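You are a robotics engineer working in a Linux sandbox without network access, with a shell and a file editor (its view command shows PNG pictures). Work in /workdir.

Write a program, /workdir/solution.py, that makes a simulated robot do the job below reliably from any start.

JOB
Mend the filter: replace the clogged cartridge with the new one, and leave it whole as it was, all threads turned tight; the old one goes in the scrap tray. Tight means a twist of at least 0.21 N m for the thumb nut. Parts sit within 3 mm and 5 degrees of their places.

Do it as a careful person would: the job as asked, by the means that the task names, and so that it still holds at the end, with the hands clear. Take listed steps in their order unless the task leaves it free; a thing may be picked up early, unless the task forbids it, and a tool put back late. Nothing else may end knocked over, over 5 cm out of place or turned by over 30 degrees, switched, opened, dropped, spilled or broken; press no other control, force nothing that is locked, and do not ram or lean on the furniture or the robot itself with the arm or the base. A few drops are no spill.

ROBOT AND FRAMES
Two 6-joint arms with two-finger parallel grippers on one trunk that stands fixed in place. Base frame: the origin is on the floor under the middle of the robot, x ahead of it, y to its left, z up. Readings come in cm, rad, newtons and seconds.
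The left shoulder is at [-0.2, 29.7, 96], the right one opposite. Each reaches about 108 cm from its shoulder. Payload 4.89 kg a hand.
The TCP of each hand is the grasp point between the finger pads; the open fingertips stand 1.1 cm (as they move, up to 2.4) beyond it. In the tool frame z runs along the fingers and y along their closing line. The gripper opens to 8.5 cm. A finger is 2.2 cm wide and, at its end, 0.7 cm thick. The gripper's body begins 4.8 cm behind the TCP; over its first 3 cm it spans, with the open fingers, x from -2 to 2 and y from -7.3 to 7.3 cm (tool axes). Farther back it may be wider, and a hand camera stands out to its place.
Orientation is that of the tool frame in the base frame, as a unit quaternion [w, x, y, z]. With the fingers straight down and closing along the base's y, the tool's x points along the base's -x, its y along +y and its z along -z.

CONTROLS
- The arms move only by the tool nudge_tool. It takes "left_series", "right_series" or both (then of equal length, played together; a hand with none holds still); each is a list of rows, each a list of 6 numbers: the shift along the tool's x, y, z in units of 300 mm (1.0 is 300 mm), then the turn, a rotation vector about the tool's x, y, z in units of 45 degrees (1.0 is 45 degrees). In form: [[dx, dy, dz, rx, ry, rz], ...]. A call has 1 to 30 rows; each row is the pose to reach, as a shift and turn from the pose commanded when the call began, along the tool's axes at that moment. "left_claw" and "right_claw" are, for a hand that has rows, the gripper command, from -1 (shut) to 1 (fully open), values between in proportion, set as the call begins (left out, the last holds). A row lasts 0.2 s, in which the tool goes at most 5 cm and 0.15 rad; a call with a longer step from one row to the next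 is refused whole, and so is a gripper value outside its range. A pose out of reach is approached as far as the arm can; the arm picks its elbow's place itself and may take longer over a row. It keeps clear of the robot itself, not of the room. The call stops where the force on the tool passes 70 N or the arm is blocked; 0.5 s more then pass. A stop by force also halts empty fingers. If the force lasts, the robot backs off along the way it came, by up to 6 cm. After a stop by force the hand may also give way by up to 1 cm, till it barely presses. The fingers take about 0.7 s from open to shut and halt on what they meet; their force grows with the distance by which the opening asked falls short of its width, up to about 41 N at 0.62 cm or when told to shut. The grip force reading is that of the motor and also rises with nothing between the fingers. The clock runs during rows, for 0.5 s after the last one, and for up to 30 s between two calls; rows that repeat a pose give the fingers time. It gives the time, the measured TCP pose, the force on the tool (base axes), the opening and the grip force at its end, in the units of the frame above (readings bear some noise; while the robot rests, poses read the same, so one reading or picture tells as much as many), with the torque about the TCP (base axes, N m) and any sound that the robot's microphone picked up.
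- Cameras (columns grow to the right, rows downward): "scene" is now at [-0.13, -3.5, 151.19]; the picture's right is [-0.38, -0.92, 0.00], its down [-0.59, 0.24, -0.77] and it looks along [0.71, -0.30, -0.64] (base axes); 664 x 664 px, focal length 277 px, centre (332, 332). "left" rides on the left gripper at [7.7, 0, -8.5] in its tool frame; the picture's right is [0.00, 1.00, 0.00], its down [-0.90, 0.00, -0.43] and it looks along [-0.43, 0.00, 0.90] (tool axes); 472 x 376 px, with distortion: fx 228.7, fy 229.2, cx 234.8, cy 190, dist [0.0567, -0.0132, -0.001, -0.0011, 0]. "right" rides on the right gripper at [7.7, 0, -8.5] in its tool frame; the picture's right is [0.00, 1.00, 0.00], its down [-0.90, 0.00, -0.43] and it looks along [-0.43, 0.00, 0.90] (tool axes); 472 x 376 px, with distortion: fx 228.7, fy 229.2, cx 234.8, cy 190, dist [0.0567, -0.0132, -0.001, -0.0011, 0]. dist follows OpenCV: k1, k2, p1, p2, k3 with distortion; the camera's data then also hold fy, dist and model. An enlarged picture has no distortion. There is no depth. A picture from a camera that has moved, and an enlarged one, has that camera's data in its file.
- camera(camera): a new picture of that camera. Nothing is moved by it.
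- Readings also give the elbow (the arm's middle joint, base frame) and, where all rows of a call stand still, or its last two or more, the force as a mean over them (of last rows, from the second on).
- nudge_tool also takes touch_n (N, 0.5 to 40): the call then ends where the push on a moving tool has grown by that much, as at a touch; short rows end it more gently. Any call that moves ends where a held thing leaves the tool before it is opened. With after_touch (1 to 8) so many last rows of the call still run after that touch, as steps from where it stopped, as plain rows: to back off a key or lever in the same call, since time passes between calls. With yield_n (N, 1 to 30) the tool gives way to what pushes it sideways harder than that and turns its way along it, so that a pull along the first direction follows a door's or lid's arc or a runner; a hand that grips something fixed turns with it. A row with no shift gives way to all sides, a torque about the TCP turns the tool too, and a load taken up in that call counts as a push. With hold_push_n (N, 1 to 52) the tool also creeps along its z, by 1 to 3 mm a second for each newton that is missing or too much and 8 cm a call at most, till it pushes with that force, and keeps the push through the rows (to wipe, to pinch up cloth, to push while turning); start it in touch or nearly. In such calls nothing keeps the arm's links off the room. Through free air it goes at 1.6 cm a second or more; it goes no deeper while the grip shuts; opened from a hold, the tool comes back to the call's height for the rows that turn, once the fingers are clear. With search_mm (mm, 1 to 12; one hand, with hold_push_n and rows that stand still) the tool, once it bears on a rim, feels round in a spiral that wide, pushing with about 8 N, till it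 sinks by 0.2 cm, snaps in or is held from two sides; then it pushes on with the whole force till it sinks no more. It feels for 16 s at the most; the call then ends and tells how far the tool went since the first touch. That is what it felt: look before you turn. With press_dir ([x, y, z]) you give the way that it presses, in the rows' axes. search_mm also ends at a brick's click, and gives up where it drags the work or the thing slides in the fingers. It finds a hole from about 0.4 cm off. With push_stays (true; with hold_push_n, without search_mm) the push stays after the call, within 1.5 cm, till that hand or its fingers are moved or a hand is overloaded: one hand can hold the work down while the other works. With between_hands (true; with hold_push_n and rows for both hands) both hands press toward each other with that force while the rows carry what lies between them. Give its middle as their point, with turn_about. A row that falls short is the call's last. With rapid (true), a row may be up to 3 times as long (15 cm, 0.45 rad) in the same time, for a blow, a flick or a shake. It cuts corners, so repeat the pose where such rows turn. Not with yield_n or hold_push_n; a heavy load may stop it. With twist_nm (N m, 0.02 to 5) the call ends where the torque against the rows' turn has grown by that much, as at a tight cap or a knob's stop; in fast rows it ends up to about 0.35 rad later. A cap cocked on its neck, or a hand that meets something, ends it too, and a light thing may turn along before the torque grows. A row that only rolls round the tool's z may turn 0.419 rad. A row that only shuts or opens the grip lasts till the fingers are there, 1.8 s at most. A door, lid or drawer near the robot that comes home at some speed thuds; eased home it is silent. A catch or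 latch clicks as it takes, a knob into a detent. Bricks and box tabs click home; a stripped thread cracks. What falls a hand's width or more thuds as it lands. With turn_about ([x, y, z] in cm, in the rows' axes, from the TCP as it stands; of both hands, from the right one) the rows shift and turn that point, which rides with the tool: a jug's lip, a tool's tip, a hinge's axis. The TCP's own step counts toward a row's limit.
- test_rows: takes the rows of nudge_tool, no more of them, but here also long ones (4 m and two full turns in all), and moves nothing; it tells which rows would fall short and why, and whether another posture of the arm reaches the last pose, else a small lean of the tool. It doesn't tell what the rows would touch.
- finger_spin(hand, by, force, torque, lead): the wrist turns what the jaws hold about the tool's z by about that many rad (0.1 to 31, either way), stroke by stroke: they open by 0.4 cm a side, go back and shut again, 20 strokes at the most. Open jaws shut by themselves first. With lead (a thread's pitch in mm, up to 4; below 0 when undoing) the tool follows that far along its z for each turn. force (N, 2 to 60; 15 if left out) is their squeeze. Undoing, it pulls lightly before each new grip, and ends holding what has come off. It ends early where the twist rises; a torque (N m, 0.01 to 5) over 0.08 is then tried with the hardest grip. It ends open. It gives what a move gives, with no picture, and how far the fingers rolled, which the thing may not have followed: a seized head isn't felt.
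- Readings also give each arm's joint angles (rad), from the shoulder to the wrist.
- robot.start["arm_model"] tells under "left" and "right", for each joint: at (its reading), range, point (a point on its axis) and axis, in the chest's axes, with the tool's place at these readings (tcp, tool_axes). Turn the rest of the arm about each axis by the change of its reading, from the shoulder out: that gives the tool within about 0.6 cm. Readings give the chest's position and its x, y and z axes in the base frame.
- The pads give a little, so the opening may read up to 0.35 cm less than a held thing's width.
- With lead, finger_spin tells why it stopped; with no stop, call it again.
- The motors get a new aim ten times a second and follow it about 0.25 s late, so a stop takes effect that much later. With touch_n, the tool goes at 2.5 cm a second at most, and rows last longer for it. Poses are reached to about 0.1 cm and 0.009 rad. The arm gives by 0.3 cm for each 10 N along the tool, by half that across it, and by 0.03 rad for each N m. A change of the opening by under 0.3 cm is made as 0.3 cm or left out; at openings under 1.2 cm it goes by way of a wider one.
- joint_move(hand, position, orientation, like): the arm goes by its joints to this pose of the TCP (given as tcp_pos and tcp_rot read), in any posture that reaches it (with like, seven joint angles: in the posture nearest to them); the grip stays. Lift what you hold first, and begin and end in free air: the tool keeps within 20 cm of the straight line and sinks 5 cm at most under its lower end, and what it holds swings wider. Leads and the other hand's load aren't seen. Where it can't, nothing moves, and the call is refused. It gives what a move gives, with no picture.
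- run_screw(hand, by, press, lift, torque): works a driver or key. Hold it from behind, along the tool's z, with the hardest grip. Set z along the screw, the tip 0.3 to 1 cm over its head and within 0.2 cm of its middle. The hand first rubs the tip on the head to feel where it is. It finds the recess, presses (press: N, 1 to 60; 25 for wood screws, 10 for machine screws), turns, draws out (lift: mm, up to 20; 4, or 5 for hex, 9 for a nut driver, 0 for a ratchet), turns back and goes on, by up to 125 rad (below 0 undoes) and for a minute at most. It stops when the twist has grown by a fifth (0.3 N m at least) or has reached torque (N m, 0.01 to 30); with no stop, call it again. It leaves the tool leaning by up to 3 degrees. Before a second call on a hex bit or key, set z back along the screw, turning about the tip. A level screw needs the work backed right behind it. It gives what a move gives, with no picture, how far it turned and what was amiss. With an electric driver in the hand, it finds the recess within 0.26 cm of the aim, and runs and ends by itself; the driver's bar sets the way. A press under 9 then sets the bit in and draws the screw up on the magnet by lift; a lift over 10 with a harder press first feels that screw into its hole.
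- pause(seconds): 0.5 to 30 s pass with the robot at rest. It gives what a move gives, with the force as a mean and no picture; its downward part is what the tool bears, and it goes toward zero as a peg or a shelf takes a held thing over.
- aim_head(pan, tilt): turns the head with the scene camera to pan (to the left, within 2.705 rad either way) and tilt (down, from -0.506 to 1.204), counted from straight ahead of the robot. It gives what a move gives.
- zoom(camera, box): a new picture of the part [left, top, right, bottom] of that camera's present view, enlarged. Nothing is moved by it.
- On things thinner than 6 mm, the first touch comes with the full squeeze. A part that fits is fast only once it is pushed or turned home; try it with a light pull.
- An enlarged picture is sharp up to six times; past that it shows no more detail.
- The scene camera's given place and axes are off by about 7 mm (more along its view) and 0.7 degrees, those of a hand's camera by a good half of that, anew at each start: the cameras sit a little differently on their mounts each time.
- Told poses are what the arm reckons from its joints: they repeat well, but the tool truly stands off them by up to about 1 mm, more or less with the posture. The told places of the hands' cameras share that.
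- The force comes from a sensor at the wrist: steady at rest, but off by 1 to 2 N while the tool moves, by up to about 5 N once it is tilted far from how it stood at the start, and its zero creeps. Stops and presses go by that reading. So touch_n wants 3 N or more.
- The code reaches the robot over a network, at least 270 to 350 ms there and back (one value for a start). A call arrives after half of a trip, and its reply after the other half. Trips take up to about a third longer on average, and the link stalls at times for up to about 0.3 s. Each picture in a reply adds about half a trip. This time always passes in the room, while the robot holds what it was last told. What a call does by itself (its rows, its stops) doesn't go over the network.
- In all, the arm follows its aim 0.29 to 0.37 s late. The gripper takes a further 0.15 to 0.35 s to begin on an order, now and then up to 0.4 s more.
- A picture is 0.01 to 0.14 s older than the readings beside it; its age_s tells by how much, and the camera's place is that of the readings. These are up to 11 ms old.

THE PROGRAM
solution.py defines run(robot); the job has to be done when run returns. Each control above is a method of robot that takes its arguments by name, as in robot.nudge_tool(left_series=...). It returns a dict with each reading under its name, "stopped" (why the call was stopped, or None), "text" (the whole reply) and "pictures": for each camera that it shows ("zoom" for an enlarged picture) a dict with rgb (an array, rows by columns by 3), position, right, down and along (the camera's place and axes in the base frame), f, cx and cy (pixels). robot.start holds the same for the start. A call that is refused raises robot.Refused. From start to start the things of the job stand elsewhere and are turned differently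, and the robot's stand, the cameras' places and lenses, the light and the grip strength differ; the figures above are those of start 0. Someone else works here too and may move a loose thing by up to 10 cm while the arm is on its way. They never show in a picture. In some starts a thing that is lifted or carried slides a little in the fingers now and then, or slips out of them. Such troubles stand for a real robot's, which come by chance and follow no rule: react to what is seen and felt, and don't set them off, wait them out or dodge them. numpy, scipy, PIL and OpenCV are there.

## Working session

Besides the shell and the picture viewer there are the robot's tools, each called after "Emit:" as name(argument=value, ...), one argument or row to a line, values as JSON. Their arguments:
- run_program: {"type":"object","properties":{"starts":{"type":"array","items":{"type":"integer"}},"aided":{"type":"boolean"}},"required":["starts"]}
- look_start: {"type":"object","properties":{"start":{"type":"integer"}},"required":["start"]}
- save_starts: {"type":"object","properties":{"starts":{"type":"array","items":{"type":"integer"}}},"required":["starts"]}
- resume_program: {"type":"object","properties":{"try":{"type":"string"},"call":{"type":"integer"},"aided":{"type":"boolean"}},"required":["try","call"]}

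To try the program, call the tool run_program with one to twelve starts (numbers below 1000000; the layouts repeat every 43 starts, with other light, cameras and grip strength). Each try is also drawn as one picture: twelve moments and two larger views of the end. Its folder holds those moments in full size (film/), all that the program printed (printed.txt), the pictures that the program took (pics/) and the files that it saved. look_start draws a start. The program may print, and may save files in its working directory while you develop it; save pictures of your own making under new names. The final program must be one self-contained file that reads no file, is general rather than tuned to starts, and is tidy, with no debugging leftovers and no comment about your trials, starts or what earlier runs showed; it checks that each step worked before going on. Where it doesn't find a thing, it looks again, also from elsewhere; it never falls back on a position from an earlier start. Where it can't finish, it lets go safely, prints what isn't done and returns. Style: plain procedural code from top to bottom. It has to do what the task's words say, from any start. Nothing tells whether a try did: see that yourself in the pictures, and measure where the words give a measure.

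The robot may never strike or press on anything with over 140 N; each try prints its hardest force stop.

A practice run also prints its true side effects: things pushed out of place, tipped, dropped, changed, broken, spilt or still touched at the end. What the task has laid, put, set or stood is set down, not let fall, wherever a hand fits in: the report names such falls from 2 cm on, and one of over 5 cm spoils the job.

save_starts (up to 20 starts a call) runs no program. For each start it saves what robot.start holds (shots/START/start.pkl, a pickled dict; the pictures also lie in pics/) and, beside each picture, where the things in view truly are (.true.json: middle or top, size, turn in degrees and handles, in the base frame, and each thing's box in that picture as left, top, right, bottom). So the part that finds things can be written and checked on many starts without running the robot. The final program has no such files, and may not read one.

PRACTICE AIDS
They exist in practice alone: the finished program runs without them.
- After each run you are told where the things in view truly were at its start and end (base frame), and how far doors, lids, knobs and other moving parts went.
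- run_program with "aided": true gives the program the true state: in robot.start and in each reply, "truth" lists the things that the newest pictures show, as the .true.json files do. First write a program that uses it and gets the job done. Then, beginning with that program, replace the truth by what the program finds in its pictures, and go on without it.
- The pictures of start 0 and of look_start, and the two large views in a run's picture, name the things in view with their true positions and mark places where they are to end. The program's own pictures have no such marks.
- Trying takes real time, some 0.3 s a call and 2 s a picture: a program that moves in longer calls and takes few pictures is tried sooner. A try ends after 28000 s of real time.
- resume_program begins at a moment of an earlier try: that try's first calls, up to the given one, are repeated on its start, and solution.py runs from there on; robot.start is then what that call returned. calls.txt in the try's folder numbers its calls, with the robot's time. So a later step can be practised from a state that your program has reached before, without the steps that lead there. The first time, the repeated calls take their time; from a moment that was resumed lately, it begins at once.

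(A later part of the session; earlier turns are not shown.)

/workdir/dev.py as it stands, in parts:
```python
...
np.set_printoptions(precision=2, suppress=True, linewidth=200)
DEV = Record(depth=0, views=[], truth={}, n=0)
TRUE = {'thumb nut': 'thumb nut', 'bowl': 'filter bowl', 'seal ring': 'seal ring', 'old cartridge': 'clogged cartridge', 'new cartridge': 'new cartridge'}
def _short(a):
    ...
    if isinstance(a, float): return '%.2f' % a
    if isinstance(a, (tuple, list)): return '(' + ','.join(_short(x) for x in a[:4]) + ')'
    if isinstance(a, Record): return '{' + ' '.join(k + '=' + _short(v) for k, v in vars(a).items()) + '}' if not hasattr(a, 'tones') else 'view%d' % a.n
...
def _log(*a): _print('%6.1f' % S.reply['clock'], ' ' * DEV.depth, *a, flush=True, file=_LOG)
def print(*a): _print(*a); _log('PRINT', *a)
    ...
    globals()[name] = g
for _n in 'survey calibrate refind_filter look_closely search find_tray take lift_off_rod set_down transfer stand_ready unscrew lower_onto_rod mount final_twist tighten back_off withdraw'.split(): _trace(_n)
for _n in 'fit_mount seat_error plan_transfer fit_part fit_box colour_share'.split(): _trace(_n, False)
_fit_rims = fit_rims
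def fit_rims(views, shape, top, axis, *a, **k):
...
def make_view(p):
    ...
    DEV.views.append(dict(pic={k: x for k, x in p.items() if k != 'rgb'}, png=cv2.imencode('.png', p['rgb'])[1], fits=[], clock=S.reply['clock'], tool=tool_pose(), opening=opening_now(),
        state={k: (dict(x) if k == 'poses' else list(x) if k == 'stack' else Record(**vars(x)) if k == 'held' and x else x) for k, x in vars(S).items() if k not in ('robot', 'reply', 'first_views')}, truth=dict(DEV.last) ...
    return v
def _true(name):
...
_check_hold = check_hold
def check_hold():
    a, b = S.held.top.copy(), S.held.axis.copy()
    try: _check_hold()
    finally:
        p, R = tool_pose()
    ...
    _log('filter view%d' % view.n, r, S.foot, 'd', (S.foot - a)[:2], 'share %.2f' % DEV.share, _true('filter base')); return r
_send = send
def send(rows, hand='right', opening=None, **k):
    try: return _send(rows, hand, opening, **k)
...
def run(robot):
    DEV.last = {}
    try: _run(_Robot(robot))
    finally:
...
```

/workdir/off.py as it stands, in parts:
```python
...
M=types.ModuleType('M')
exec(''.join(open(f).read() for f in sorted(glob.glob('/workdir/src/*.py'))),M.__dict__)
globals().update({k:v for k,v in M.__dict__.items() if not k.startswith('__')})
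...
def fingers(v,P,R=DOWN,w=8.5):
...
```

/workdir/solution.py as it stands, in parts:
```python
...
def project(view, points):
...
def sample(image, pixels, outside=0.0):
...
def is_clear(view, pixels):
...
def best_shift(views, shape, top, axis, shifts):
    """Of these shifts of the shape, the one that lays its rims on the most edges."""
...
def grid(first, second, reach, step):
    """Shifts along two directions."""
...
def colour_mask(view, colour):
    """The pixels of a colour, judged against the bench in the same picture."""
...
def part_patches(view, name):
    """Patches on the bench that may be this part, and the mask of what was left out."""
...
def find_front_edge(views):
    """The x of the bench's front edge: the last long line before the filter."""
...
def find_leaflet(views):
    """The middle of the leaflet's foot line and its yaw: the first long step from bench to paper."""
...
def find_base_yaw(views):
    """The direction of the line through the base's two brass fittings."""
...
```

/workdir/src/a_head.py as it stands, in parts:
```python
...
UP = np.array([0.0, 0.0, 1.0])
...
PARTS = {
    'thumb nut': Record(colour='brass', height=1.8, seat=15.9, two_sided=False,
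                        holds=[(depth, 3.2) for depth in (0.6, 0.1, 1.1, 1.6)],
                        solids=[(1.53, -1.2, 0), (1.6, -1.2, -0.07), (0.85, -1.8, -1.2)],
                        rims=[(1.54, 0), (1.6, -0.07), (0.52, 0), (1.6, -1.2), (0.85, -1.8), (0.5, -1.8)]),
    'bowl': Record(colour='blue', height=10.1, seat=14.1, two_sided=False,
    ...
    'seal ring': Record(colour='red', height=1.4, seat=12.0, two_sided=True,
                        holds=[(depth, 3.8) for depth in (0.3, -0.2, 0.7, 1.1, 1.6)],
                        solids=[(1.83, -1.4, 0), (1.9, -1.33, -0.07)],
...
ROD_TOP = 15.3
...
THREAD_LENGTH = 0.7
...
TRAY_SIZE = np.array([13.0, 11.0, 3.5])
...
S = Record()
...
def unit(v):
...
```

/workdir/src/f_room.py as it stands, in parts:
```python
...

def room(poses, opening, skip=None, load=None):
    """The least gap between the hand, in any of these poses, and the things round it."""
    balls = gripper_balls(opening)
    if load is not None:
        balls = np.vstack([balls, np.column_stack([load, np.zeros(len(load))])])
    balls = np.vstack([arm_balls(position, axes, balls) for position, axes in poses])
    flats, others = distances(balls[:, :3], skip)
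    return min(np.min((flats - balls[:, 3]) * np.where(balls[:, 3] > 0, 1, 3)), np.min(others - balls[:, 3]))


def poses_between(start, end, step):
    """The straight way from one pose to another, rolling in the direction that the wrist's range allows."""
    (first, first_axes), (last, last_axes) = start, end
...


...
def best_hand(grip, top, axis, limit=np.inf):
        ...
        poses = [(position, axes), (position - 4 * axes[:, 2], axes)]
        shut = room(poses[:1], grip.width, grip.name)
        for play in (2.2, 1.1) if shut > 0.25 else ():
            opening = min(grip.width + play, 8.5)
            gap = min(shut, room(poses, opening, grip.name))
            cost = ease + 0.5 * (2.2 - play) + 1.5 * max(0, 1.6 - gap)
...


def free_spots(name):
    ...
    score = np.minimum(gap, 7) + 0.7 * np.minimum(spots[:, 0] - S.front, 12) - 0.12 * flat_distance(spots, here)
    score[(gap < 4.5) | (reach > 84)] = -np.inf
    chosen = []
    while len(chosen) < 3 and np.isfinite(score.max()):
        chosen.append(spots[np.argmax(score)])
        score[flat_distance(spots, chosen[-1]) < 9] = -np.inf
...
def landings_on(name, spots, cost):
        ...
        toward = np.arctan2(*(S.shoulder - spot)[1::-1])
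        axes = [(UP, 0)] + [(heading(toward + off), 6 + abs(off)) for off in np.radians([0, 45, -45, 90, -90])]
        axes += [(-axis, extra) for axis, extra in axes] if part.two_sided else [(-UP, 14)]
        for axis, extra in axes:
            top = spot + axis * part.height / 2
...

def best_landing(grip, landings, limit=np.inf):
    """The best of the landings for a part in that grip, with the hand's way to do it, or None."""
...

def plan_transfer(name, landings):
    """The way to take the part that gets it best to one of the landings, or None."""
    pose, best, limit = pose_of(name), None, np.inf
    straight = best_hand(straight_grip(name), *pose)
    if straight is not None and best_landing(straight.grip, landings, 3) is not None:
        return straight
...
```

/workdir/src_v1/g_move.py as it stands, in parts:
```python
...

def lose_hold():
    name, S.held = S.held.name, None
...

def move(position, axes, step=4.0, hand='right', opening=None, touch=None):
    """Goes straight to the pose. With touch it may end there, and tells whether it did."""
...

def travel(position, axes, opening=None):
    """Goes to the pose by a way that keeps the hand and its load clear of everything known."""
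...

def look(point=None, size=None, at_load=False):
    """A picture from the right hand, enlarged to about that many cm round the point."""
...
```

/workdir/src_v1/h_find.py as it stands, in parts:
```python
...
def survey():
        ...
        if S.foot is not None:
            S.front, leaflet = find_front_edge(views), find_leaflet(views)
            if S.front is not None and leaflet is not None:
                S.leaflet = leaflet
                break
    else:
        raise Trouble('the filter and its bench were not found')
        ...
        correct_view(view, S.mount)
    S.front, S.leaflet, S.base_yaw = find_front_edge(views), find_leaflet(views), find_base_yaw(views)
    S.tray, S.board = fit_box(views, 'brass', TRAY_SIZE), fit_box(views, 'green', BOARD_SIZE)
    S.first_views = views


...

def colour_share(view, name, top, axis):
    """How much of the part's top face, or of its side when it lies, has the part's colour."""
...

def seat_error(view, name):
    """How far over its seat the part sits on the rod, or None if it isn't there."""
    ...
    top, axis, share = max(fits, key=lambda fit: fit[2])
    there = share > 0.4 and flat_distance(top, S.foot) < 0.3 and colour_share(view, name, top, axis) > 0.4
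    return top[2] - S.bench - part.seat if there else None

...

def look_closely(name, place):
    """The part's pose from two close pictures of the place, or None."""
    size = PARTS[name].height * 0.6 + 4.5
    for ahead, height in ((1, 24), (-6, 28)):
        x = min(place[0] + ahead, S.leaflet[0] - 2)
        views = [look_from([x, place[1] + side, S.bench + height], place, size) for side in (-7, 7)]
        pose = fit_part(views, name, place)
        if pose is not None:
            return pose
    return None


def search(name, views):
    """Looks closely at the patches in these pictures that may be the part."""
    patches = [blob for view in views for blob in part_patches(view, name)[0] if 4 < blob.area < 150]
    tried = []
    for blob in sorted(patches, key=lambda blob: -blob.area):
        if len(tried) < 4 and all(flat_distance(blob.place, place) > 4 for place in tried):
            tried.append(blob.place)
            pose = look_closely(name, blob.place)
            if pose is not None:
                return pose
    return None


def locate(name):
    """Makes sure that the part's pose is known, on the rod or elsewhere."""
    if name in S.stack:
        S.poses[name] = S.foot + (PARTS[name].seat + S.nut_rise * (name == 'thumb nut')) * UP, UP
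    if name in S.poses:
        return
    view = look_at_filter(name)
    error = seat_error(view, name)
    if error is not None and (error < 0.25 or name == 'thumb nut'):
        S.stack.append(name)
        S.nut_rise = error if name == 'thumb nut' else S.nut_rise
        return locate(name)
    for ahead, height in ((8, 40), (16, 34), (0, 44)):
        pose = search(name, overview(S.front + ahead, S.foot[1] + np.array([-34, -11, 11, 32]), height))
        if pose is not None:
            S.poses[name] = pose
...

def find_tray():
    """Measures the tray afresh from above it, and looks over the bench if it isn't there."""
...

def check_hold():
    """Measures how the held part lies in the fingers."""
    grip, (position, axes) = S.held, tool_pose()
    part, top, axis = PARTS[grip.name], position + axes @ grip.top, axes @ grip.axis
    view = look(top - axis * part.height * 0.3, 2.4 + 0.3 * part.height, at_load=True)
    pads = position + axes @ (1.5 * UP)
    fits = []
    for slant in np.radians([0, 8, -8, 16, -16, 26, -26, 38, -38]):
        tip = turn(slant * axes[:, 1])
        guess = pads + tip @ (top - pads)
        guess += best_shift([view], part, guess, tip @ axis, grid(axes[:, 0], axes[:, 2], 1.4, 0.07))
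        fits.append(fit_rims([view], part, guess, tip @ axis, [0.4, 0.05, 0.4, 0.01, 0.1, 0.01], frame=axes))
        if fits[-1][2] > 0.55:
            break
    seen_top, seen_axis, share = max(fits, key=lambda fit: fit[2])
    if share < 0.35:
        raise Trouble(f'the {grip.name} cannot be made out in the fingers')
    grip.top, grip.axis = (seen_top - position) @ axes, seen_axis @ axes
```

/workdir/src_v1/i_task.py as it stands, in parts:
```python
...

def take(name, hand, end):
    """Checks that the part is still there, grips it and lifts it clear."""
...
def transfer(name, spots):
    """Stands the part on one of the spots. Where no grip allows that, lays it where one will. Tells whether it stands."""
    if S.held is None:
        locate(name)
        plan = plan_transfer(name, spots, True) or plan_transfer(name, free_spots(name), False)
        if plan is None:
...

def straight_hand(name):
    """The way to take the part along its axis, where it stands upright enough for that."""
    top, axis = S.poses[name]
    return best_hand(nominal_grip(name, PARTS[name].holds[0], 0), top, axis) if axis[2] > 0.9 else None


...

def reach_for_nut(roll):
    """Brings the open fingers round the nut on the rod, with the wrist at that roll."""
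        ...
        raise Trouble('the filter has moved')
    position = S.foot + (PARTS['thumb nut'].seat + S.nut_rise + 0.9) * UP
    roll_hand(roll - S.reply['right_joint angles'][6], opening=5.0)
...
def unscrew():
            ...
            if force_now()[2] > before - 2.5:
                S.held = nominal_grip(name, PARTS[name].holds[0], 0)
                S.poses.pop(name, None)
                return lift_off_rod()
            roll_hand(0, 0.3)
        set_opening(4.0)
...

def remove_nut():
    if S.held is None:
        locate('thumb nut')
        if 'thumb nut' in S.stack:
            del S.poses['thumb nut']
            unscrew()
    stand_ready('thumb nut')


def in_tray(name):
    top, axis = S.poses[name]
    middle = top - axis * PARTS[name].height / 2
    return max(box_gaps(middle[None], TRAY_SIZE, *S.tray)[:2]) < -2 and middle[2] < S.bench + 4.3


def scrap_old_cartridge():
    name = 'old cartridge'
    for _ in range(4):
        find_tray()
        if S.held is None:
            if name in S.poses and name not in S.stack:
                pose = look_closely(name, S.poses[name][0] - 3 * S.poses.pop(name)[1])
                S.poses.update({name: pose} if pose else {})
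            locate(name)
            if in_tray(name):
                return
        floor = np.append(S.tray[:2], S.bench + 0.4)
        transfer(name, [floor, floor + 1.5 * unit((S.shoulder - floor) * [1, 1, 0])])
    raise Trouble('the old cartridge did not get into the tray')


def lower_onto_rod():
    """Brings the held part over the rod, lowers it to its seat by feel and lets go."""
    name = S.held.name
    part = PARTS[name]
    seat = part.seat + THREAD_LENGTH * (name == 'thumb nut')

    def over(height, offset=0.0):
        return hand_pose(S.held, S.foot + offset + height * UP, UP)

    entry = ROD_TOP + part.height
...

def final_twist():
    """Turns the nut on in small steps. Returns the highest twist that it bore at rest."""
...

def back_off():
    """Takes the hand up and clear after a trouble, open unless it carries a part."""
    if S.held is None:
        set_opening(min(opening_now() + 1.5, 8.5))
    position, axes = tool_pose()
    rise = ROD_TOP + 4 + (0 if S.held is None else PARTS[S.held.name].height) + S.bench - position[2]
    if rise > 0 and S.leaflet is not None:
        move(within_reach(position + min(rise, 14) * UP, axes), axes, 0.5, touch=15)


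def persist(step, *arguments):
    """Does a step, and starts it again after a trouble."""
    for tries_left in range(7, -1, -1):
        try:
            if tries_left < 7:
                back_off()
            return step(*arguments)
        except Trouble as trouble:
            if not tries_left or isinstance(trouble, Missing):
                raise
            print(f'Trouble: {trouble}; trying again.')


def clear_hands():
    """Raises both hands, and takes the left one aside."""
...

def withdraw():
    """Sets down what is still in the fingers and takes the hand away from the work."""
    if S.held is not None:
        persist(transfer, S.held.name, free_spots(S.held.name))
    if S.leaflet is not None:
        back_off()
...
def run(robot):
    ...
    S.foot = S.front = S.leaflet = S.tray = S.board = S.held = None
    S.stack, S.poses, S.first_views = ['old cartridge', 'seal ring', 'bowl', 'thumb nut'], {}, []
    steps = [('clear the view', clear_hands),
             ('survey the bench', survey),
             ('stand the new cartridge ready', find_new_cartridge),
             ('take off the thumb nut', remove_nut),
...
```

```bash
cd /workdir && cat > ed.py <<'E'
def sub(p,a,b):
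    p='/workdir/src/'+p if '/' not in p and p!='dev.py' else p
    s=open(p).read(); assert s.count(a)>=1,(p,a); open(p,'w').write(s.replace(a,b))
def cut(p,a,b,new):
    p='/workdir/src/'+p if '/' not in p and p!='dev.py' else p
    s=open(p).read(); i=s.index(a); j=s.index(b,i) if b else len(s); open(p,'w').write(s[:i]+new+s[j:])
E
python - <<'E'
from ed import *
sub('a_head.py',"(0.3, -0.2, 0.7, 1.1, 1.6)","(0.25, -0.2, 0.7, 1.15, 1.6)")
p='f_room.py'
cut(p,"def room(","def poses_between",'''def room(poses, opening, skip=None, load=None):
    """For each of these poses, the least gap between the hand and the things round it."""
    balls = gripper_balls(opening)
    if load is not None:
        balls = np.vstack([balls, np.column_stack([load, np.zeros(len(load))])])
    balls = np.vstack([arm_balls(position, axes, balls) for position, axes in poses])
    flats, others = distances(balls[:, :3], skip)
    gaps = np.minimum((flats - balls[:, 3]) * np.where(balls[:, 3] > 0, 1, 3), others - balls[:, 3])
    return gaps.reshape(len(poses), -1).min(1)


''')
sub(p,"shut = room(poses[:1], grip.width, grip.name)\n","shut = room(poses[:1], grip.width, grip.name)[0]\n")
sub(p,"gap = min(shut, room(poses, opening, grip.name))","gap = min(shut, *room(poses, opening, grip.name))")
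sub(p,"""        axes = [(UP, 0)] + [(heading(toward + off), 6 + abs(off)) for off in np.radians([0, 45, -45, 90, -90])]
        axes += [(-axis, extra) for axis, extra in axes] if part.two_sided else [(-UP, 14)]
""","""        axes = [(UP, 0)] + [(heading(toward + off), 6 + abs(off)) for off in np.radians(np.arange(-135, 181, 45))]
        axes += [(-axis, extra) for axis, extra in axes if extra < 8] if part.two_sided else [(-UP, 15)]
        axes += [(tool_pose()[1] @ S.held.axis, 20)] if S.held else []
""")
sub(p,"""    score[(gap < 4.5) | (reach > 84)] = -np.inf
""","""    score[(gap < 4.5) | (reach > 84)] = -np.inf
    for spot in S.blocked_spots:
        score[flat_distance(spots, spot) < 9] -= 20
""")
sub(p,"def best_landing(",'''def bench_landings(name, cost=0):
    return landings_on(name, free_spots(name), cost)


def best_landing(''')
sub(p,'''def plan_transfer(name, landings):''','''def straight_hand(name):
    return best_hand(straight_grip(name), *pose_of(name))


def plan_transfer(name, landings):''')
sub(p,"""    pose, best, limit = pose_of(name), None, np.inf
    straight = best_hand(straight_grip(name), *pose)
""","""    pose, best, limit = pose_of(name), None, np.inf
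    straight = straight_hand(name)
""")

p='g_move.py'
cut(p,"def lose_hold():","def move(",'''def forget(name):
    S.places[name] = S.poses.pop(name)[0]


def lose_hold():
    """Notes where the part fell, and that it may have knocked those near it."""
    name, S.held = S.held.name, None
    S.places[name] = tool_pose()[0]
    for other in [other for other, (top, _) in S.poses.items() if flat_distance(top, S.places[name]) < 20]:
        forget(other)
    raise Trouble(f'the {name} slipped out of the fingers')


''')
cut(p,"def travel(","def look(",'''def ways_between(start, end):
    """The straight way, and ways that run level at some height and reach each end from above or below."""
    ends, ways = (start, end), [[start, end]]
    span = flat_distance(start[0], end[0])
    toward = (end[0] - start[0]) * [1, 1, 0] / max(span, 1e-6)
    low, high = sorted(position[2] for position, _ in ends)
    for height in np.arange(low, high + 33, 2):
        for aside in [step for step in (9, 12, 15) if step < span] if height < high - 1 else [0]:
            for back in (0, -4, 4, 8, 14, 20):
                legs = []
                for (position, axes), inward in zip(ends, (toward, -toward)):
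                    points = [position + aside * inward] if position[2] > height + 1 else []
                    x, y, _ = (points or [position])[0]
                    points.append(within_reach(np.array([x - back, y, height]), axes))
                    legs.append([(point, axes) for point in points if np.linalg.norm(point - position) > 0.5])
                ways.append([start] + legs[0] + legs[1][::-1] + [end])
    return ways


def way_cost(way):
    """A way's length. A load makes it dearer the higher it runs and the nearer to the bench's edge."""
    points = np.array([position for position, _ in way])
    x, _, z = (points[1:] + points[:-1]).T / 2
    weights = 1 if S.held is None else 1 + (z - points[:, 2].min()) / 4 + np.maximum(0, S.front + 10 - x) / 2
    return np.sum(np.linalg.norm(np.diff(points, axis=0), axis=1) * weights + 4)


def travel(position, axes, opening=None):
    """Goes to the pose by a way that keeps the hand and its load clear of everything known."""
    start, end = tool_pose(), (position, axes)
    width = max(opening or 0, opening_now())
    load = None if S.held is None else placed(outline(PARTS[S.held.name])[::2], S.held.top, S.held.axis)
    need = min(1.2, room([start, end], width, load=load).min() - 0.2)
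    best, limit = None, np.inf
    for cost, way in sorted(((way_cost(way), way) for way in ways_between(start, end)), key=lambda item: item[0]):
        if cost >= limit:
            break
        poses = [pose for a, b in zip(way, way[1:]) for pose in poses_between(a, b, 1.5)]
        gaps = room(poses, width, load=load)
        cost += 10 * np.sum(np.maximum(0, 2 - gaps))
        if cost < limit and gaps.min() >= need and min(spare_reach(*pose) for pose in poses) > 0.2:
            best, limit = way, cost
    if best is None:
        raise Trouble('there is no clear way for the hand')
    for pose in best[1:]:
        move(*pose, 4.0 if S.held is None else 2.5, opening=opening)


''')

p='h_find.py'
sub(p,"    S.first_views = views\n","")
sub(p,"""    S.front, S.leaflet, S.base_yaw = find_front_edge(views), find_leaflet(views), find_base_yaw(views)
""","""    front, leaflet = find_front_edge(views), find_leaflet(views)
    if front is None or leaflet is None:
        raise Trouble('the bench cannot be made out')
    S.front, S.leaflet, S.base_yaw = front, leaflet, find_base_yaw(views)
""")
cut(p,"def colour_share(","def seat_error",'''def colour_share(view, name, top):
    """How much of the upright part's top face has the part's colour."""
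    part = PARTS[name]
    pixels = project(view, top + circle(0.8 * part.solids[0][0], 0, 24))
    return sample(colour_mask(view, part.colour).astype(np.float32), pixels)[is_clear(view, pixels)].sum() / 24


''')
sub(p,"colour_share(view, name, top, axis) > 0.4\n    return top[2]","colour_share(view, name, top) > 0.4\n    return top[2]")
cut(p,"def look_closely(","def find_tray",'''def look_closely(name, place):
    """The part's pose from two close pictures of the place, or None."""
    size, away = PARTS[name].height * 0.6 + 4.5, np.copysign(1, place[1] - S.foot[1])
    height = max(S.bench + 24, place[2] + 14)
    for offsets in (((1, -7), (1, 7)), ((-6, 3 * away), (4, 12 * away))):
        spots = [np.array([min(place[0] + ahead, S.leaflet[0] - 1), place[1] + side, height]) for ahead, side in offsets]
        spots.sort(key=lambda spot: flat_distance(spot, tool_pose()[0]))
        pose = fit_part([look_from(spot, place, size) for spot in spots], name)
        if pose is not None:
            return pose
    return None


def search(name, views):
    """Looks closely at the patches in these pictures that may be the part."""
    patches = [blob for view in views for blob in part_patches(view, name)[0] if 2.5 < blob.area < 150]
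    tried = []
    for blob in sorted(patches, key=lambda blob: -blob.area):
        if len(tried) < 4 and all(flat_distance(blob.place, place) > 4 for place in tried):
            tried.append(blob.place)
            pose = look_closely(name, blob.place)
            if pose is not None:
                return pose
    return None


def locate(name):
    """Finds a part: where it was last known to be, on the rod, or anywhere on the bench."""
    place, pose = S.places.get(name), None
    if place is not None and flat_distance(place, S.foot) < 5:
        error = seat_error(look_at_filter(name), name)
        if error is not None and error < 0.25 + THREAD_LENGTH * (name == 'thumb nut'):
            S.stack.append(name)
            S.nut_rise = max(error, 0)
            return
        pose = look_closely(name, S.foot + (PARTS[name].seat - PARTS[name].height / 2 + 1) * UP)
    if place is not None and pose is None:
        pose = search(name, overview(min(place[0], S.leaflet[0] - 6), [place[1]], 32))
    for ahead, height, sides in ((8, 42, (-32, -8, 20)), (16, 34, (-44, -24, -9, 9, 30)), (0, 44, (-40, -14, 14, 36))):
        pose = pose or search(name, overview(S.front + ahead, S.foot[1] + np.array(sides), height))
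    if pose is None:
        raise Missing(f'the {name} was not found')
    S.poses[name] = pose


def locate_parts():
    for name in PARTS:
        if name not in S.stack and name not in S.poses and not (S.held and S.held.name == name):
            locate(name)


''')
cut(p,"def check_hold():",None,'''def check_hold():
    """Measures how the held part lies in the fingers. Tells whether it could."""
    grip, (position, axes) = S.held, tool_pose()
    part, top, axis = PARTS[grip.name], position + axes @ grip.top, axes @ grip.axis
    pads = position + axes @ (1.5 * UP)
    view = look((pads + top - axis * part.height / 2) / 2, 2.4 + 0.4 * part.height, at_load=True)
    fits = []
    for slant in np.radians([0, 8, -8, 16, -16, 26, -26, 38, -38]):
        tip = turn(slant * axes[:, 1])
        guess = pads + tip @ (top - pads)
        guess += best_shift([view], part, guess, tip @ axis, grid(axes[:, 0], axes[:, 2], 1.4, 0.07))
        fits.append(fit_rims([view], part, guess, tip @ axis, [0.4, 0.05, 0.4, 0.01, 0.1, 0.01], frame=axes))
        if fits[-1][2] > 0.6:
            break
    seen_top, seen_axis, share = max(fits, key=lambda fit: fit[2])
    if share > 0.4:
        grip.top, grip.axis = (seen_top - position) @ axes, seen_axis @ axes
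    return share > 0.4


''')

p='i_task.py'
cut(p,"def take(name, hand, end):","def reach_for_nut",'''def is_on_rod(name):
    top, axis = pose_of(name)
    return flat_distance(top - axis * PARTS[name].height / 2, S.foot) < 1.5


def take(hand):
    """Checks that the part is still there, grips it and lifts it clear."""
    name = hand.grip.name
    part, (top, axis), on_rod = PARTS[name], pose_of(name), is_on_rod(name)
    position, axes = hand_pose(hand.grip, top, axis, hand.spin)
    back = max(4.0, (S.bench + ROD_TOP + 3.5 - position[2]) / -axes[2, 2] if on_rod else 0)
    travel(within_reach(position - back * axes[:, 2], axes), axes, hand.opening)
    view = look(top - axis * part.height * 0.3, 4.5 + 0.1 * part.height)
    if name in S.stack:
        if not fit_filter(view, 0.8):
            refind_filter()
            raise Trouble('the filter has moved')
        top, axis = pose_of(name)
    else:
        forget(name)
        top, axis, share = fit_rims([view], part, top, axis, [0.15, 0.15, 0.04, 0.015, 0.015, 0.015])
        if share < 0.42:
            raise Trouble(f'the {name} is no longer where it was')
    approach(*hand_pose(hand.grip, top, axis, hand.spin))
    close_on(name, hand.grip.width)
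    lift(hand.grip, S.bench + ROD_TOP + 1.5 - lowest_point(name, top, axis) if on_rod else 2.5)


def lift(grip, height):
    """Lifts what the fingers have closed on, and puts it back if it is caught."""
    S.held, start = Record(**vars(grip)), tool_pose()
    if grip.name in S.stack:
        S.stack.remove(grip.name)
    if shift(max(height, 1) * UP, 0.5, touch=12):
        move(*start, 0.5, touch=6)
        let_go()
        raise Trouble(f'the {grip.name} is caught on something')


def let_go():
    grip, S.held = S.held, None
    position, axes = tool_pose()
    S.places[grip.name] = position + axes @ grip.top
    set_opening(grip.width + 1.1)


def set_down(landings):
    """Lowers the held part onto the best of the landings until it rests there, and lets go."""
    name = S.held.name
    check_hold()
    landing = best_landing(S.held, [Record(top=each.top + 0.2 * UP, axis=each.axis, cost=each.cost) for each in landings])
    if landing is None:
        raise Trouble(f'there is no place for the {name}')
    position, axes = hand_pose(S.held, landing.top, landing.axis, landing.hand.spin)
    travel(position + 2.3 * UP, axes)
    check_hold()
    position, axes = hand_pose(S.held, landing.top, landing.axis, landing.hand.spin)
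    if move(position + 0.6 * UP, axes, 0.4, touch=4) or not move(position - 1.1 * UP, axes, 0.12, touch=3.5):
        S.blocked_spots.append(landing.top)
        shift(3 * UP)
        raise Trouble(f'the {name} did not meet the bench where it should')
    let_go()
    if abs(landing.axis[2]) == 1:
        S.poses[name] = right_way_up(name, np.append(S.places[name][:2], landing.top[2] - 0.2), landing.axis)
    set_opening(landing.hand.opening)
    shift(-4 * axes[:, 2])


def transfer(name, landings):
    """Moves the part to the best of the landings, or first moves a part that is in the way."""
    if S.held is None:
        hand, top = plan_transfer(name, landings), pose_of(name)[0]
        for other in sorted(S.poses, key=lambda other: flat_distance(S.poses[other][0], top)):
            if hand is None and other != name and flat_distance(S.poses[other][0], top) < 14:
                landings = bench_landings(other)
                hand = plan_transfer(other, landings)
        if hand is None:
            if name in S.poses:
                forget(name)
            raise Trouble(f'the hand cannot get at the {name}')
        take(hand)
    set_down(landings if S.held.name == name or hand else bench_landings(S.held.name))


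def stand_ready(name):
    """Sees to it that the part stands on the bench where a hand from above can take it."""
    for _ in range(7):
        locate_parts()
        if name in S.poses and S.poses[name][1][2] > 0.9 and not is_on_rod(name) and straight_hand(name) is not None:
            return
        transfer(name, bench_landings(name))
    raise Trouble(f'the {name} could not be stood up')


# ---------------------------------------------------------------- the steps of the job

''')
sub(p,"""    if S.held is None:
        hand, top = plan_transfer(name, landings), pose_of(name)[0]
""","""    if S.held is not None and S.held.name != name:
        landings = bench_landings(S.held.name)
    if S.held is None:
        hand, top = plan_transfer(name, landings), pose_of(name)[0]
""")
sub(p,"    set_down(landings if S.held.name == name or hand else bench_landings(S.held.name))\n","    set_down(landings)\n")
sub(p,"position = S.foot + (PARTS['thumb nut'].seat + S.nut_rise + 0.9) * UP","position = pose_of('thumb nut')[0] + 0.9 * UP")
sub(p,"""                S.held = nominal_grip(name, PARTS[name].holds[0], 0)
                S.poses.pop(name, None)
                return lift_off_rod()
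""","""                return lift(straight_grip(name), 2.0)
""")
cut(p,"def remove_nut():","def final_twist",'''def remove_nut():
    locate_parts()
    if 'thumb nut' in S.stack:
        unscrew()
    stand_ready('thumb nut')


def in_tray(name):
    top, axis = S.poses[name]
    middle = top - axis * PARTS[name].height / 2
    return max(box_gaps(middle[None], TRAY_SIZE, *S.tray)[:2]) < -2 and lowest_point(name, top, axis) < S.bench + 0.8


def scrap_old_cartridge():
    name = 'old cartridge'
    for _ in range(5):
        find_tray()
        locate_parts()
        if name in S.poses and in_tray(name):
            return
        floor = np.append(S.tray[:2], S.bench + 0.4)
        spots = [floor, floor + 1.2 * unit((S.shoulder - floor) * [1, 1, 0])]
        transfer(name, landings_on(name, spots, 0) + bench_landings(name, 10))
        if name in S.poses:
            forget(name)
    raise Trouble('the old cartridge did not get into the tray')


def check_straight_hold():
    grip = S.held
    if not check_hold() or grip.axis[2] > -np.cos(0.25) or abs(grip.top[0]) > 0.9 or not -0.5 < grip.top[2] < 1.7:
        raise Trouble(f'the {grip.name} has slid in the fingers')


def lower_onto_rod():
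    """Brings the held part over the rod, lowers it to its seat by feel and lets go."""
    name, S.nut_rise = S.held.name, THREAD_LENGTH
    seat, entry = seat_height(name), ROD_TOP + PARTS[name].height

    def over(height, side=0.0):
        return hand_pose(S.held, S.foot + [0, side, height], UP)

    def height_now():
        position, axes = tool_pose()
        return (position + axes @ S.held.top)[2] - S.bench

    position, axes = over(entry + 1.8, np.copysign(9, tool_pose()[0][1] - S.foot[1]))
    travel(within_reach(position, axes), axes)
    if not fit_filter(look(S.foot + 9 * UP, 8), 1.5):
        refind_filter()
        raise Trouble('the filter has moved')
    check_straight_hold()
    move(*over(entry + 1.5), 2.0)
    check_straight_hold()
    stages = [entry + 0.9, entry + 0.3] + [ROD_TOP + 2.7, ROD_TOP + 2.1] * (name == 'bowl') + [seat + 0.8] * (name != 'thumb nut')
    touched = any(move(*over(height), 0.3, touch=5) for height in stages)
    for touch in (4, 7, 10):
        if touched:
            shift(np.clip(0.015 * force_now() * [1, 1, 0], -0.1, 0.1))
        touched = shift((seat - 0.6 - height_now()) * UP, 0.12, touch=touch)
        if height_now() < seat + 0.3:
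            break
    error = height_now() - seat
    if error > 0.3 or not touched:
        shift((entry + 1.5 - height_now()) * UP, 0.5, touch=15)
        raise Trouble(f'the {name} stopped {error:.1f} cm over its seat')
    let_go()
    S.stack.append(name)
    shift(max(3, S.bench + ROD_TOP + 3.5 - tool_pose()[0][2]) * UP)


def mount(name):
    """Puts the part on the rod and checks by eye that it sits there."""
    locate_parts()
    if name not in S.stack:
        stand_ready(name)
        take(straight_hand(name))
        lower_onto_rod()
    view = look_at_filter(name)
    fit_filter(view, 0.8)
    error = seat_error(view, name)
    if error is None or error > 0.25 + THREAD_LENGTH * (name == 'thumb nut'):
        S.stack.remove(name)
        raise Trouble(f'the {name} is not seated')


''')
cut(p,"def back_off():","def clear_hands",'''def back_off():
    """Opens the empty hand a little and takes it up and clear."""
    if S.held is None and S.leaflet is not None:
        set_opening(min(opening_now() + 1.2, 8.5))
        position, axes = tool_pose()
        if position[2] < S.bench + ROD_TOP + 3:
            shift(-3.5 * axes[:, 2], 0.5, touch=15)


def persist(step, *arguments):
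    """Does a step, and starts it again after a trouble, each time with more variety in the choice of grips."""
    for tries in range(10):
        S.variety = 0.4 * tries
        try:
            if tries:
                back_off()
            return step(*arguments)
        except Trouble as trouble:
            if tries == 9 or isinstance(trouble, Missing):
                raise
            print(f'Trouble: {trouble}; trying again.')


''')
sub(p,"persist(transfer, S.held.name, free_spots(S.held.name))","persist(set_down, bench_landings(S.held.name))")
sub(p,"S.stack, S.poses, S.first_views = ['old cartridge', 'seal ring', 'bowl', 'thumb nut'], {}, []","""S.stack = ['old cartridge', 'seal ring', 'bowl', 'thumb nut']
    S.poses, S.places, S.blocked_spots, S.random = {}, {}, [], np.random.default_rng(0)""")
sub(p,"('stand the new cartridge ready', find_new_cartridge)","('stand the new cartridge ready', stand_ready, 'new cartridge')")
sub(p,"""def withdraw():
    \"\"\"Sets down what is still in the fingers and takes the hand away from the work.\"\"\"
    if S.held is not None:
        persist(set_down, bench_landings(S.held.name))
""","""def withdraw():
    \"\"\"Sets down what is still in the fingers and takes the hand away from the work.\"\"\"
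    if S.held is not None:
        set_down(bench_landings(S.held.name))
""")
sub(p,"""    try:
        withdraw()
""","""    try:
        persist(withdraw)
""")
p='dev.py'
sub(p,"take lift_off_rod set_down transfer","take locate lift set_down transfer")
sub(p,"if k not in ('robot', 'reply', 'first_views')","if k not in ('robot', 'reply', 'random')")
sub(p,"(dict(x) if k == 'poses' else","(dict(x) if k in ('poses', 'places') else")
sub(p,"    try: _check_hold()\n","    try: return _check_hold()\n")
sub(p,"    if isinstance(a, (tuple, list)): return '(' + ','.join(_short(x) for x in a[:4]) + ')'","    if isinstance(a, (tuple, list)): return '(' + ','.join(_short(x) for x in a[:4]) + ')' if len(a) < 8 else '[%d]' % len(a)")
sub(p,"for _n in 'fit_mount seat_error plan_transfer fit_part fit_box colour_share'.split()","for _n in 'fit_mount seat_error plan_transfer fit_box'.split()")
sub(p,"_send = send\n",'''_fit_part = fit_part
def fit_part(views, name):
    r = _fit_part(views, name)
    fits = sorted((f[3] for f in DEV.views[views[0].n]['fits']), reverse=True)
    _log('part views', [v.n for v in views], name, r and r[0] - r[1] * PARTS[name].height / 2, r and r[1], np.array(fits[:5]), _true(TRUE[name])); return r
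_move = move
def move(position, axes, step=4.0, hand='right', opening=None, touch=None):
    if S.held is not None and not touch: _log('carry', position, axes[:, 2])
    d = np.linalg.norm(position - tool_pose()[0])
    if DROPS and S.held is not None and not touch and d > 2 and DEV.drops < DROPS and DEV.rng.random() < d / DROP_CM * (2 if max(position[2], tool_pose()[0][2]) > 88 else .5):
        DEV.drops += 1; poses = poses_between(tool_pose(), (position, axes), 0.8); k = DEV.rng.integers(len(poses))
        held = S.held; _move(*poses[max(0, k - 4)], step); S.held = None
        p0, R0 = tool_pose(); ps = poses_between((p0, R0), poses[min(len(poses) - 1, k + 4)], step)
        _send([[*(p - p0) @ R0, *Rotation.from_matrix(R0.T @ r).as_rotvec()] for p, r in ps] + [], 'right', held.width + 1.0)
        _log('DEVDROP', held.name, tool_pose()[0] - S.foot); set_opening(0); S.held = held; lose_hold()
    return _move(position, axes, step, hand, opening, touch)
_send = send
''')
sub(p,"    DEV.last = {}\n    try:","    DEV.last = {}; DEV.drops = 0; DEV.rng = np.random.default_rng(int(robot.start['pictures']['right']['rgb'].sum()) + SEED)\n    try:")
sub(p,"DEV = Record(","DROPS, DROP_CM, SEED = 0, 70, 0\nDEV = Record(")
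sub(p,"state={k:","state={k:")
E
sed -i 's/^DROPS, DROP_CM, SEED = .*/DROPS, DROP_CM, SEED = 4, 70, 0/' dev.py; sh build.sh dev; python -m pyflakes solution.py 2>/dev/null | head
```

```text
1589 solution.py
```

Emit:
run_program(
  starts=[7,8,11,12],
  aided=true,
)

```text
start 7: the program ran to its end; ended at 525 s after 256 calls; force stops 0; side effects: none; picture: runs/024_start7/film.png
truly, at the start (base frame, cm): filter base middle [86.5, -15.7, 81.7], turned -72.0 degrees; new cartridge middle [79.0, -50.8, 76.3], turned -95.0 degrees; filter bowl middle [86.5, -15.7, 83.0], turned -72.0 degrees; thumb nut middle [86.5, -15.7, 89.0], turned -72.0 degrees; clogged cartridge middle [86.5, -15.7, 81.3], turned -72.0 degrees; scrap tray top [91.5, 11.2, 74.4], turned -103.0 degrees
truly, at the end (base frame, cm): filter base middle [86.5, -15.7, 81.7], turned -72.0 degrees; new cartridge middle [88.6, -42.5, 77.3], turned -135.0 degrees; seal ring middle [86.5, -15.7, 85.3], turned -72.0 degrees; filter bowl middle [94.0, -14.2, 79.2], turned 9.0 degrees; thumb nut middle [87.9, -27.5, 74.9], turned -1.0 degrees; clogged cartridge middle [86.4, -15.7, 81.3], turned -72.0 degrees; scrap tray top [91.5, 11.2, 74.4], turned -103.0 degrees; spares carton middle [112.8, -22.8, 118.5], turned -94.0 degrees
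Trouble: the thumb nut slipped out of the fingers; trying again.
Trouble: the bowl slipped out of the fingers; trying again.
Trouble: the bowl is no longer where it was; trying again.
Trouble: the bowl is no longer where it was; trying again.
Trouble: the bowl is no longer where it was; trying again.
Trouble: the bowl is no longer where it was; trying again.
Trouble: the bowl is no longer where it was; trying again.
Trouble: the bowl is no longer where it was; trying again.
Trouble: the bowl is no longer where it was; trying again.
Trouble: the bowl is no longer where it was; trying again.
Giving up: the bowl is no longer where it was. Not done: take off the bowl; take off the seal ring; put the old cartridge in the tray; fit the new cartridge; fit the seal ring; fit the bowl; fit and tighten the thumb nut.

start 8: the program ran to its end; ended at 844 s after 438 calls; force stops 0; side effects: none; picture: runs/024_start8/film.png
truly, at the start (base frame, cm): filter base middle [77.9, -27.3, 81.7], turned -142.0 degrees; new cartridge middle [68.1, -44.0, 76.3], turned 109.0 degrees; seal ring middle [77.9, -27.3, 85.3], turned -142.0 degrees; filter bowl middle [77.9, -27.3, 83.0], turned -142.0 degrees; thumb nut middle [77.9, -27.3, 89.0], turned -142.0 degrees; clogged cartridge middle [77.9, -27.3, 81.3], turned -142.0 degrees; scrap tray top [79.3, 16.6, 74.4], turned -71.0 degrees
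truly, at the end (base frame, cm): 
Trouble: the bowl slipped out of the fingers; trying again.
Trouble: the bowl slipped out of the fingers; trying again.
Trouble: the old cartridge slipped out of the fingers; trying again.
Trouble: the seal ring slipped out of the fingers; trying again.
Trouble: the seal ring is no longer where it was; trying again.
Trouble: the seal ring is no longer where it was; trying again.
Trouble: the seal ring is no longer where it was; trying again.
Trouble: the seal ring is no longer where it was; trying again.
Trouble: the seal ring is no longer where it was; trying again.
Trouble: the seal ring is no longer where it was; trying again.
Trouble: the seal ring is no longer where it was; trying again.
Trouble: the seal ring is no longer where it was; trying again.
Giving up: the seal ring is no longer where it was. Not done: fit the seal ring; fit the bowl; fit and tighten the thumb nut.

start 11: the program ran to its end; ended at 338 s after 163 calls; force stops 0; side effects: none; picture: runs/024_start11/film.png
truly, at the start (base frame, cm): filter base middle [77.6, -26.5, 81.7], turned -99.0 degrees; new cartridge middle [79.2, -46.8, 76.3], turned 173.0 degrees; seal ring middle [77.6, -26.5, 85.3], turned -99.0 degrees; filter bowl middle [77.6, -26.5, 83.0], turned -99.0 degrees; thumb nut middle [77.6, -26.5, 89.0], turned -99.0 degrees; clogged cartridge middle [77.6, -26.5, 81.3], turned -99.0 degrees; scrap tray top [82.2, 1.5, 74.4], turned -74.0 degrees
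truly, at the end (base frame, cm): filter base middle [77.6, -26.5, 81.7], turned -99.0 degrees; new cartridge middle [77.5, -43.6, 77.3], turned -146.0 degrees; seal ring middle [77.6, -26.5, 85.3], turned -99.0 degrees; filter bowl middle [77.6, -26.5, 83.0], turned -99.0 degrees; thumb nut middle [80.7, -6.9, 74.9], turned 22.0 degrees; clogged cartridge middle [77.6, -26.5, 81.3], turned -99.0 degrees; scrap tray top [82.1, 1.9, 74.4], turned -76.0 degrees; cartridge board middle [79.8, -57.7, 75.0], turned -88.0 degrees; spares carton middle [102.8, -27.8, 118.5], turned -94.0 degrees
Trouble: the new cartridge slipped out of the fingers; trying again.
Trouble: the thumb nut slipped out of the fingers; trying again.
Trouble: the hand cannot get at the thumb nut; trying again.
Trouble: the hand cannot get at the thumb nut; trying again.
Trouble: the hand cannot get at the thumb nut; trying again.
Trouble: the hand cannot get at the thumb nut; trying again.
Trouble: the hand cannot get at the thumb nut; trying again.
Trouble: the hand cannot get at the thumb nut; trying again.
Trouble: the hand cannot get at the thumb nut; trying again.
Trouble: the hand cannot get at the thumb nut; trying again.
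Giving up: the hand cannot get at the thumb nut. Not done: take off the thumb nut; take off the bowl; take off the seal ring; put the old cartridge in the tray; fit the new cartridge; fit the seal ring; fit the bowl; fit and tighten the thumb nut.

start 12: the program ran to its end; ended at 990 s after 482 calls; force stops 0; side effects: none; picture: runs/024_start12/film.png
truly, at the start (base frame, cm): filter base middle [82.6, -12.4, 81.7], turned -132.0 degrees; new cartridge middle [84.9, -48.6, 78.5], turned -70.0 degrees; filter bowl middle [82.6, -12.4, 83.0], turned -132.0 degrees; thumb nut middle [82.6, -12.4, 89.0], turned -132.0 degrees; clogged cartridge middle [82.6, -12.4, 81.3], turned -132.0 degrees; scrap tray top [91.0, 14.5, 74.4], turned -73.0 degrees; cartridge board middle [82.3, -45.5, 75.0], turned -88.0 degrees
truly, at the end (base frame, cm): filter base middle [82.5, -12.5, 81.7], turned -143.0 degrees; new cartridge middle [82.5, -12.5, 81.3], turned 85.0 degrees; filter bowl middle [82.5, -12.5, 83.0], turned 1.0 degrees; thumb nut middle [82.5, -12.5, 89.0], turned 77.0 degrees; clogged cartridge middle [91.4, 14.5, 77.7], turned -117.0 degrees; scrap tray top [91.0, 14.5, 74.4], turned -73.0 degrees; cartridge board middle [82.3, -45.5, 75.0], turned -88.0 degrees; spares carton middle [107.8, -17.8, 118.5], turned -94.0 degrees
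Trouble: the bowl slipped out of the fingers; trying again.
Trouble: the bowl slipped out of the fingers; trying again.
Trouble: the arm was stopped (stopped in row 3 (right hand): the arm was blocked; the commanded pose is now the measured one); trying again.
Trouble: the new cartridge slipped out of the fingers; trying again.
Trouble: the seal ring slipped out of the fingers; trying again.
The thumb nut is tight at 0.30 N m.
The filter is mended.
```

```bash
cd /workdir && ls && ls runs | tail -20 && wc -l src/*.py dev.py && cat build.sh tr.sh
```

```text
__pycache__
build.sh
cal.pkl
dev.py
dv.py
ed.py
lib0.py
lib1.py
mont.py
off.py
pics
prof.py
runs
shots
solution.py
src
src_v1
start0
summ.py
t1.py
t2.py
t3.py
t4.py
t5.py
t6.py
tile.py
tr.sh
v
vs.py
020_start0
021_start0
022_start0
022_start2
023_start1
023_start10
023_start13
023_start2
023_start3
023_start4
023_start42
023_start5
023_start6
023_start7
023_start8
023_start9
024_start11
024_start12
024_start7
024_start8
  137 src/a_head.py
  158 src/c_edges.py
   26 src/d_cal.py
  222 src/e_colour.py
  258 src/f_room.py
  147 src/g_move.py
  191 src/h_find.py
  354 src/i_task.py
   96 dev.py
 1589 total
cd /workdir; cat src/*.py > solution.py; if [ "$1" = dev ]; then cat dev.py >> solution.py; fi; python -m py_compile solution.py && wc -l solution.py
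# tr.sh run start [before] [after] : log lines round each trouble
grep -n -B${3:-6} -A${4:-3} -E "PRINT (Trouble|Giving|The hand)" runs/$1_start$2/log.txt | cut -c1-${5:-230} | sed -E 's/\{grip=\{name=[a-z ]+ /{/; s/ +/ /g'
```

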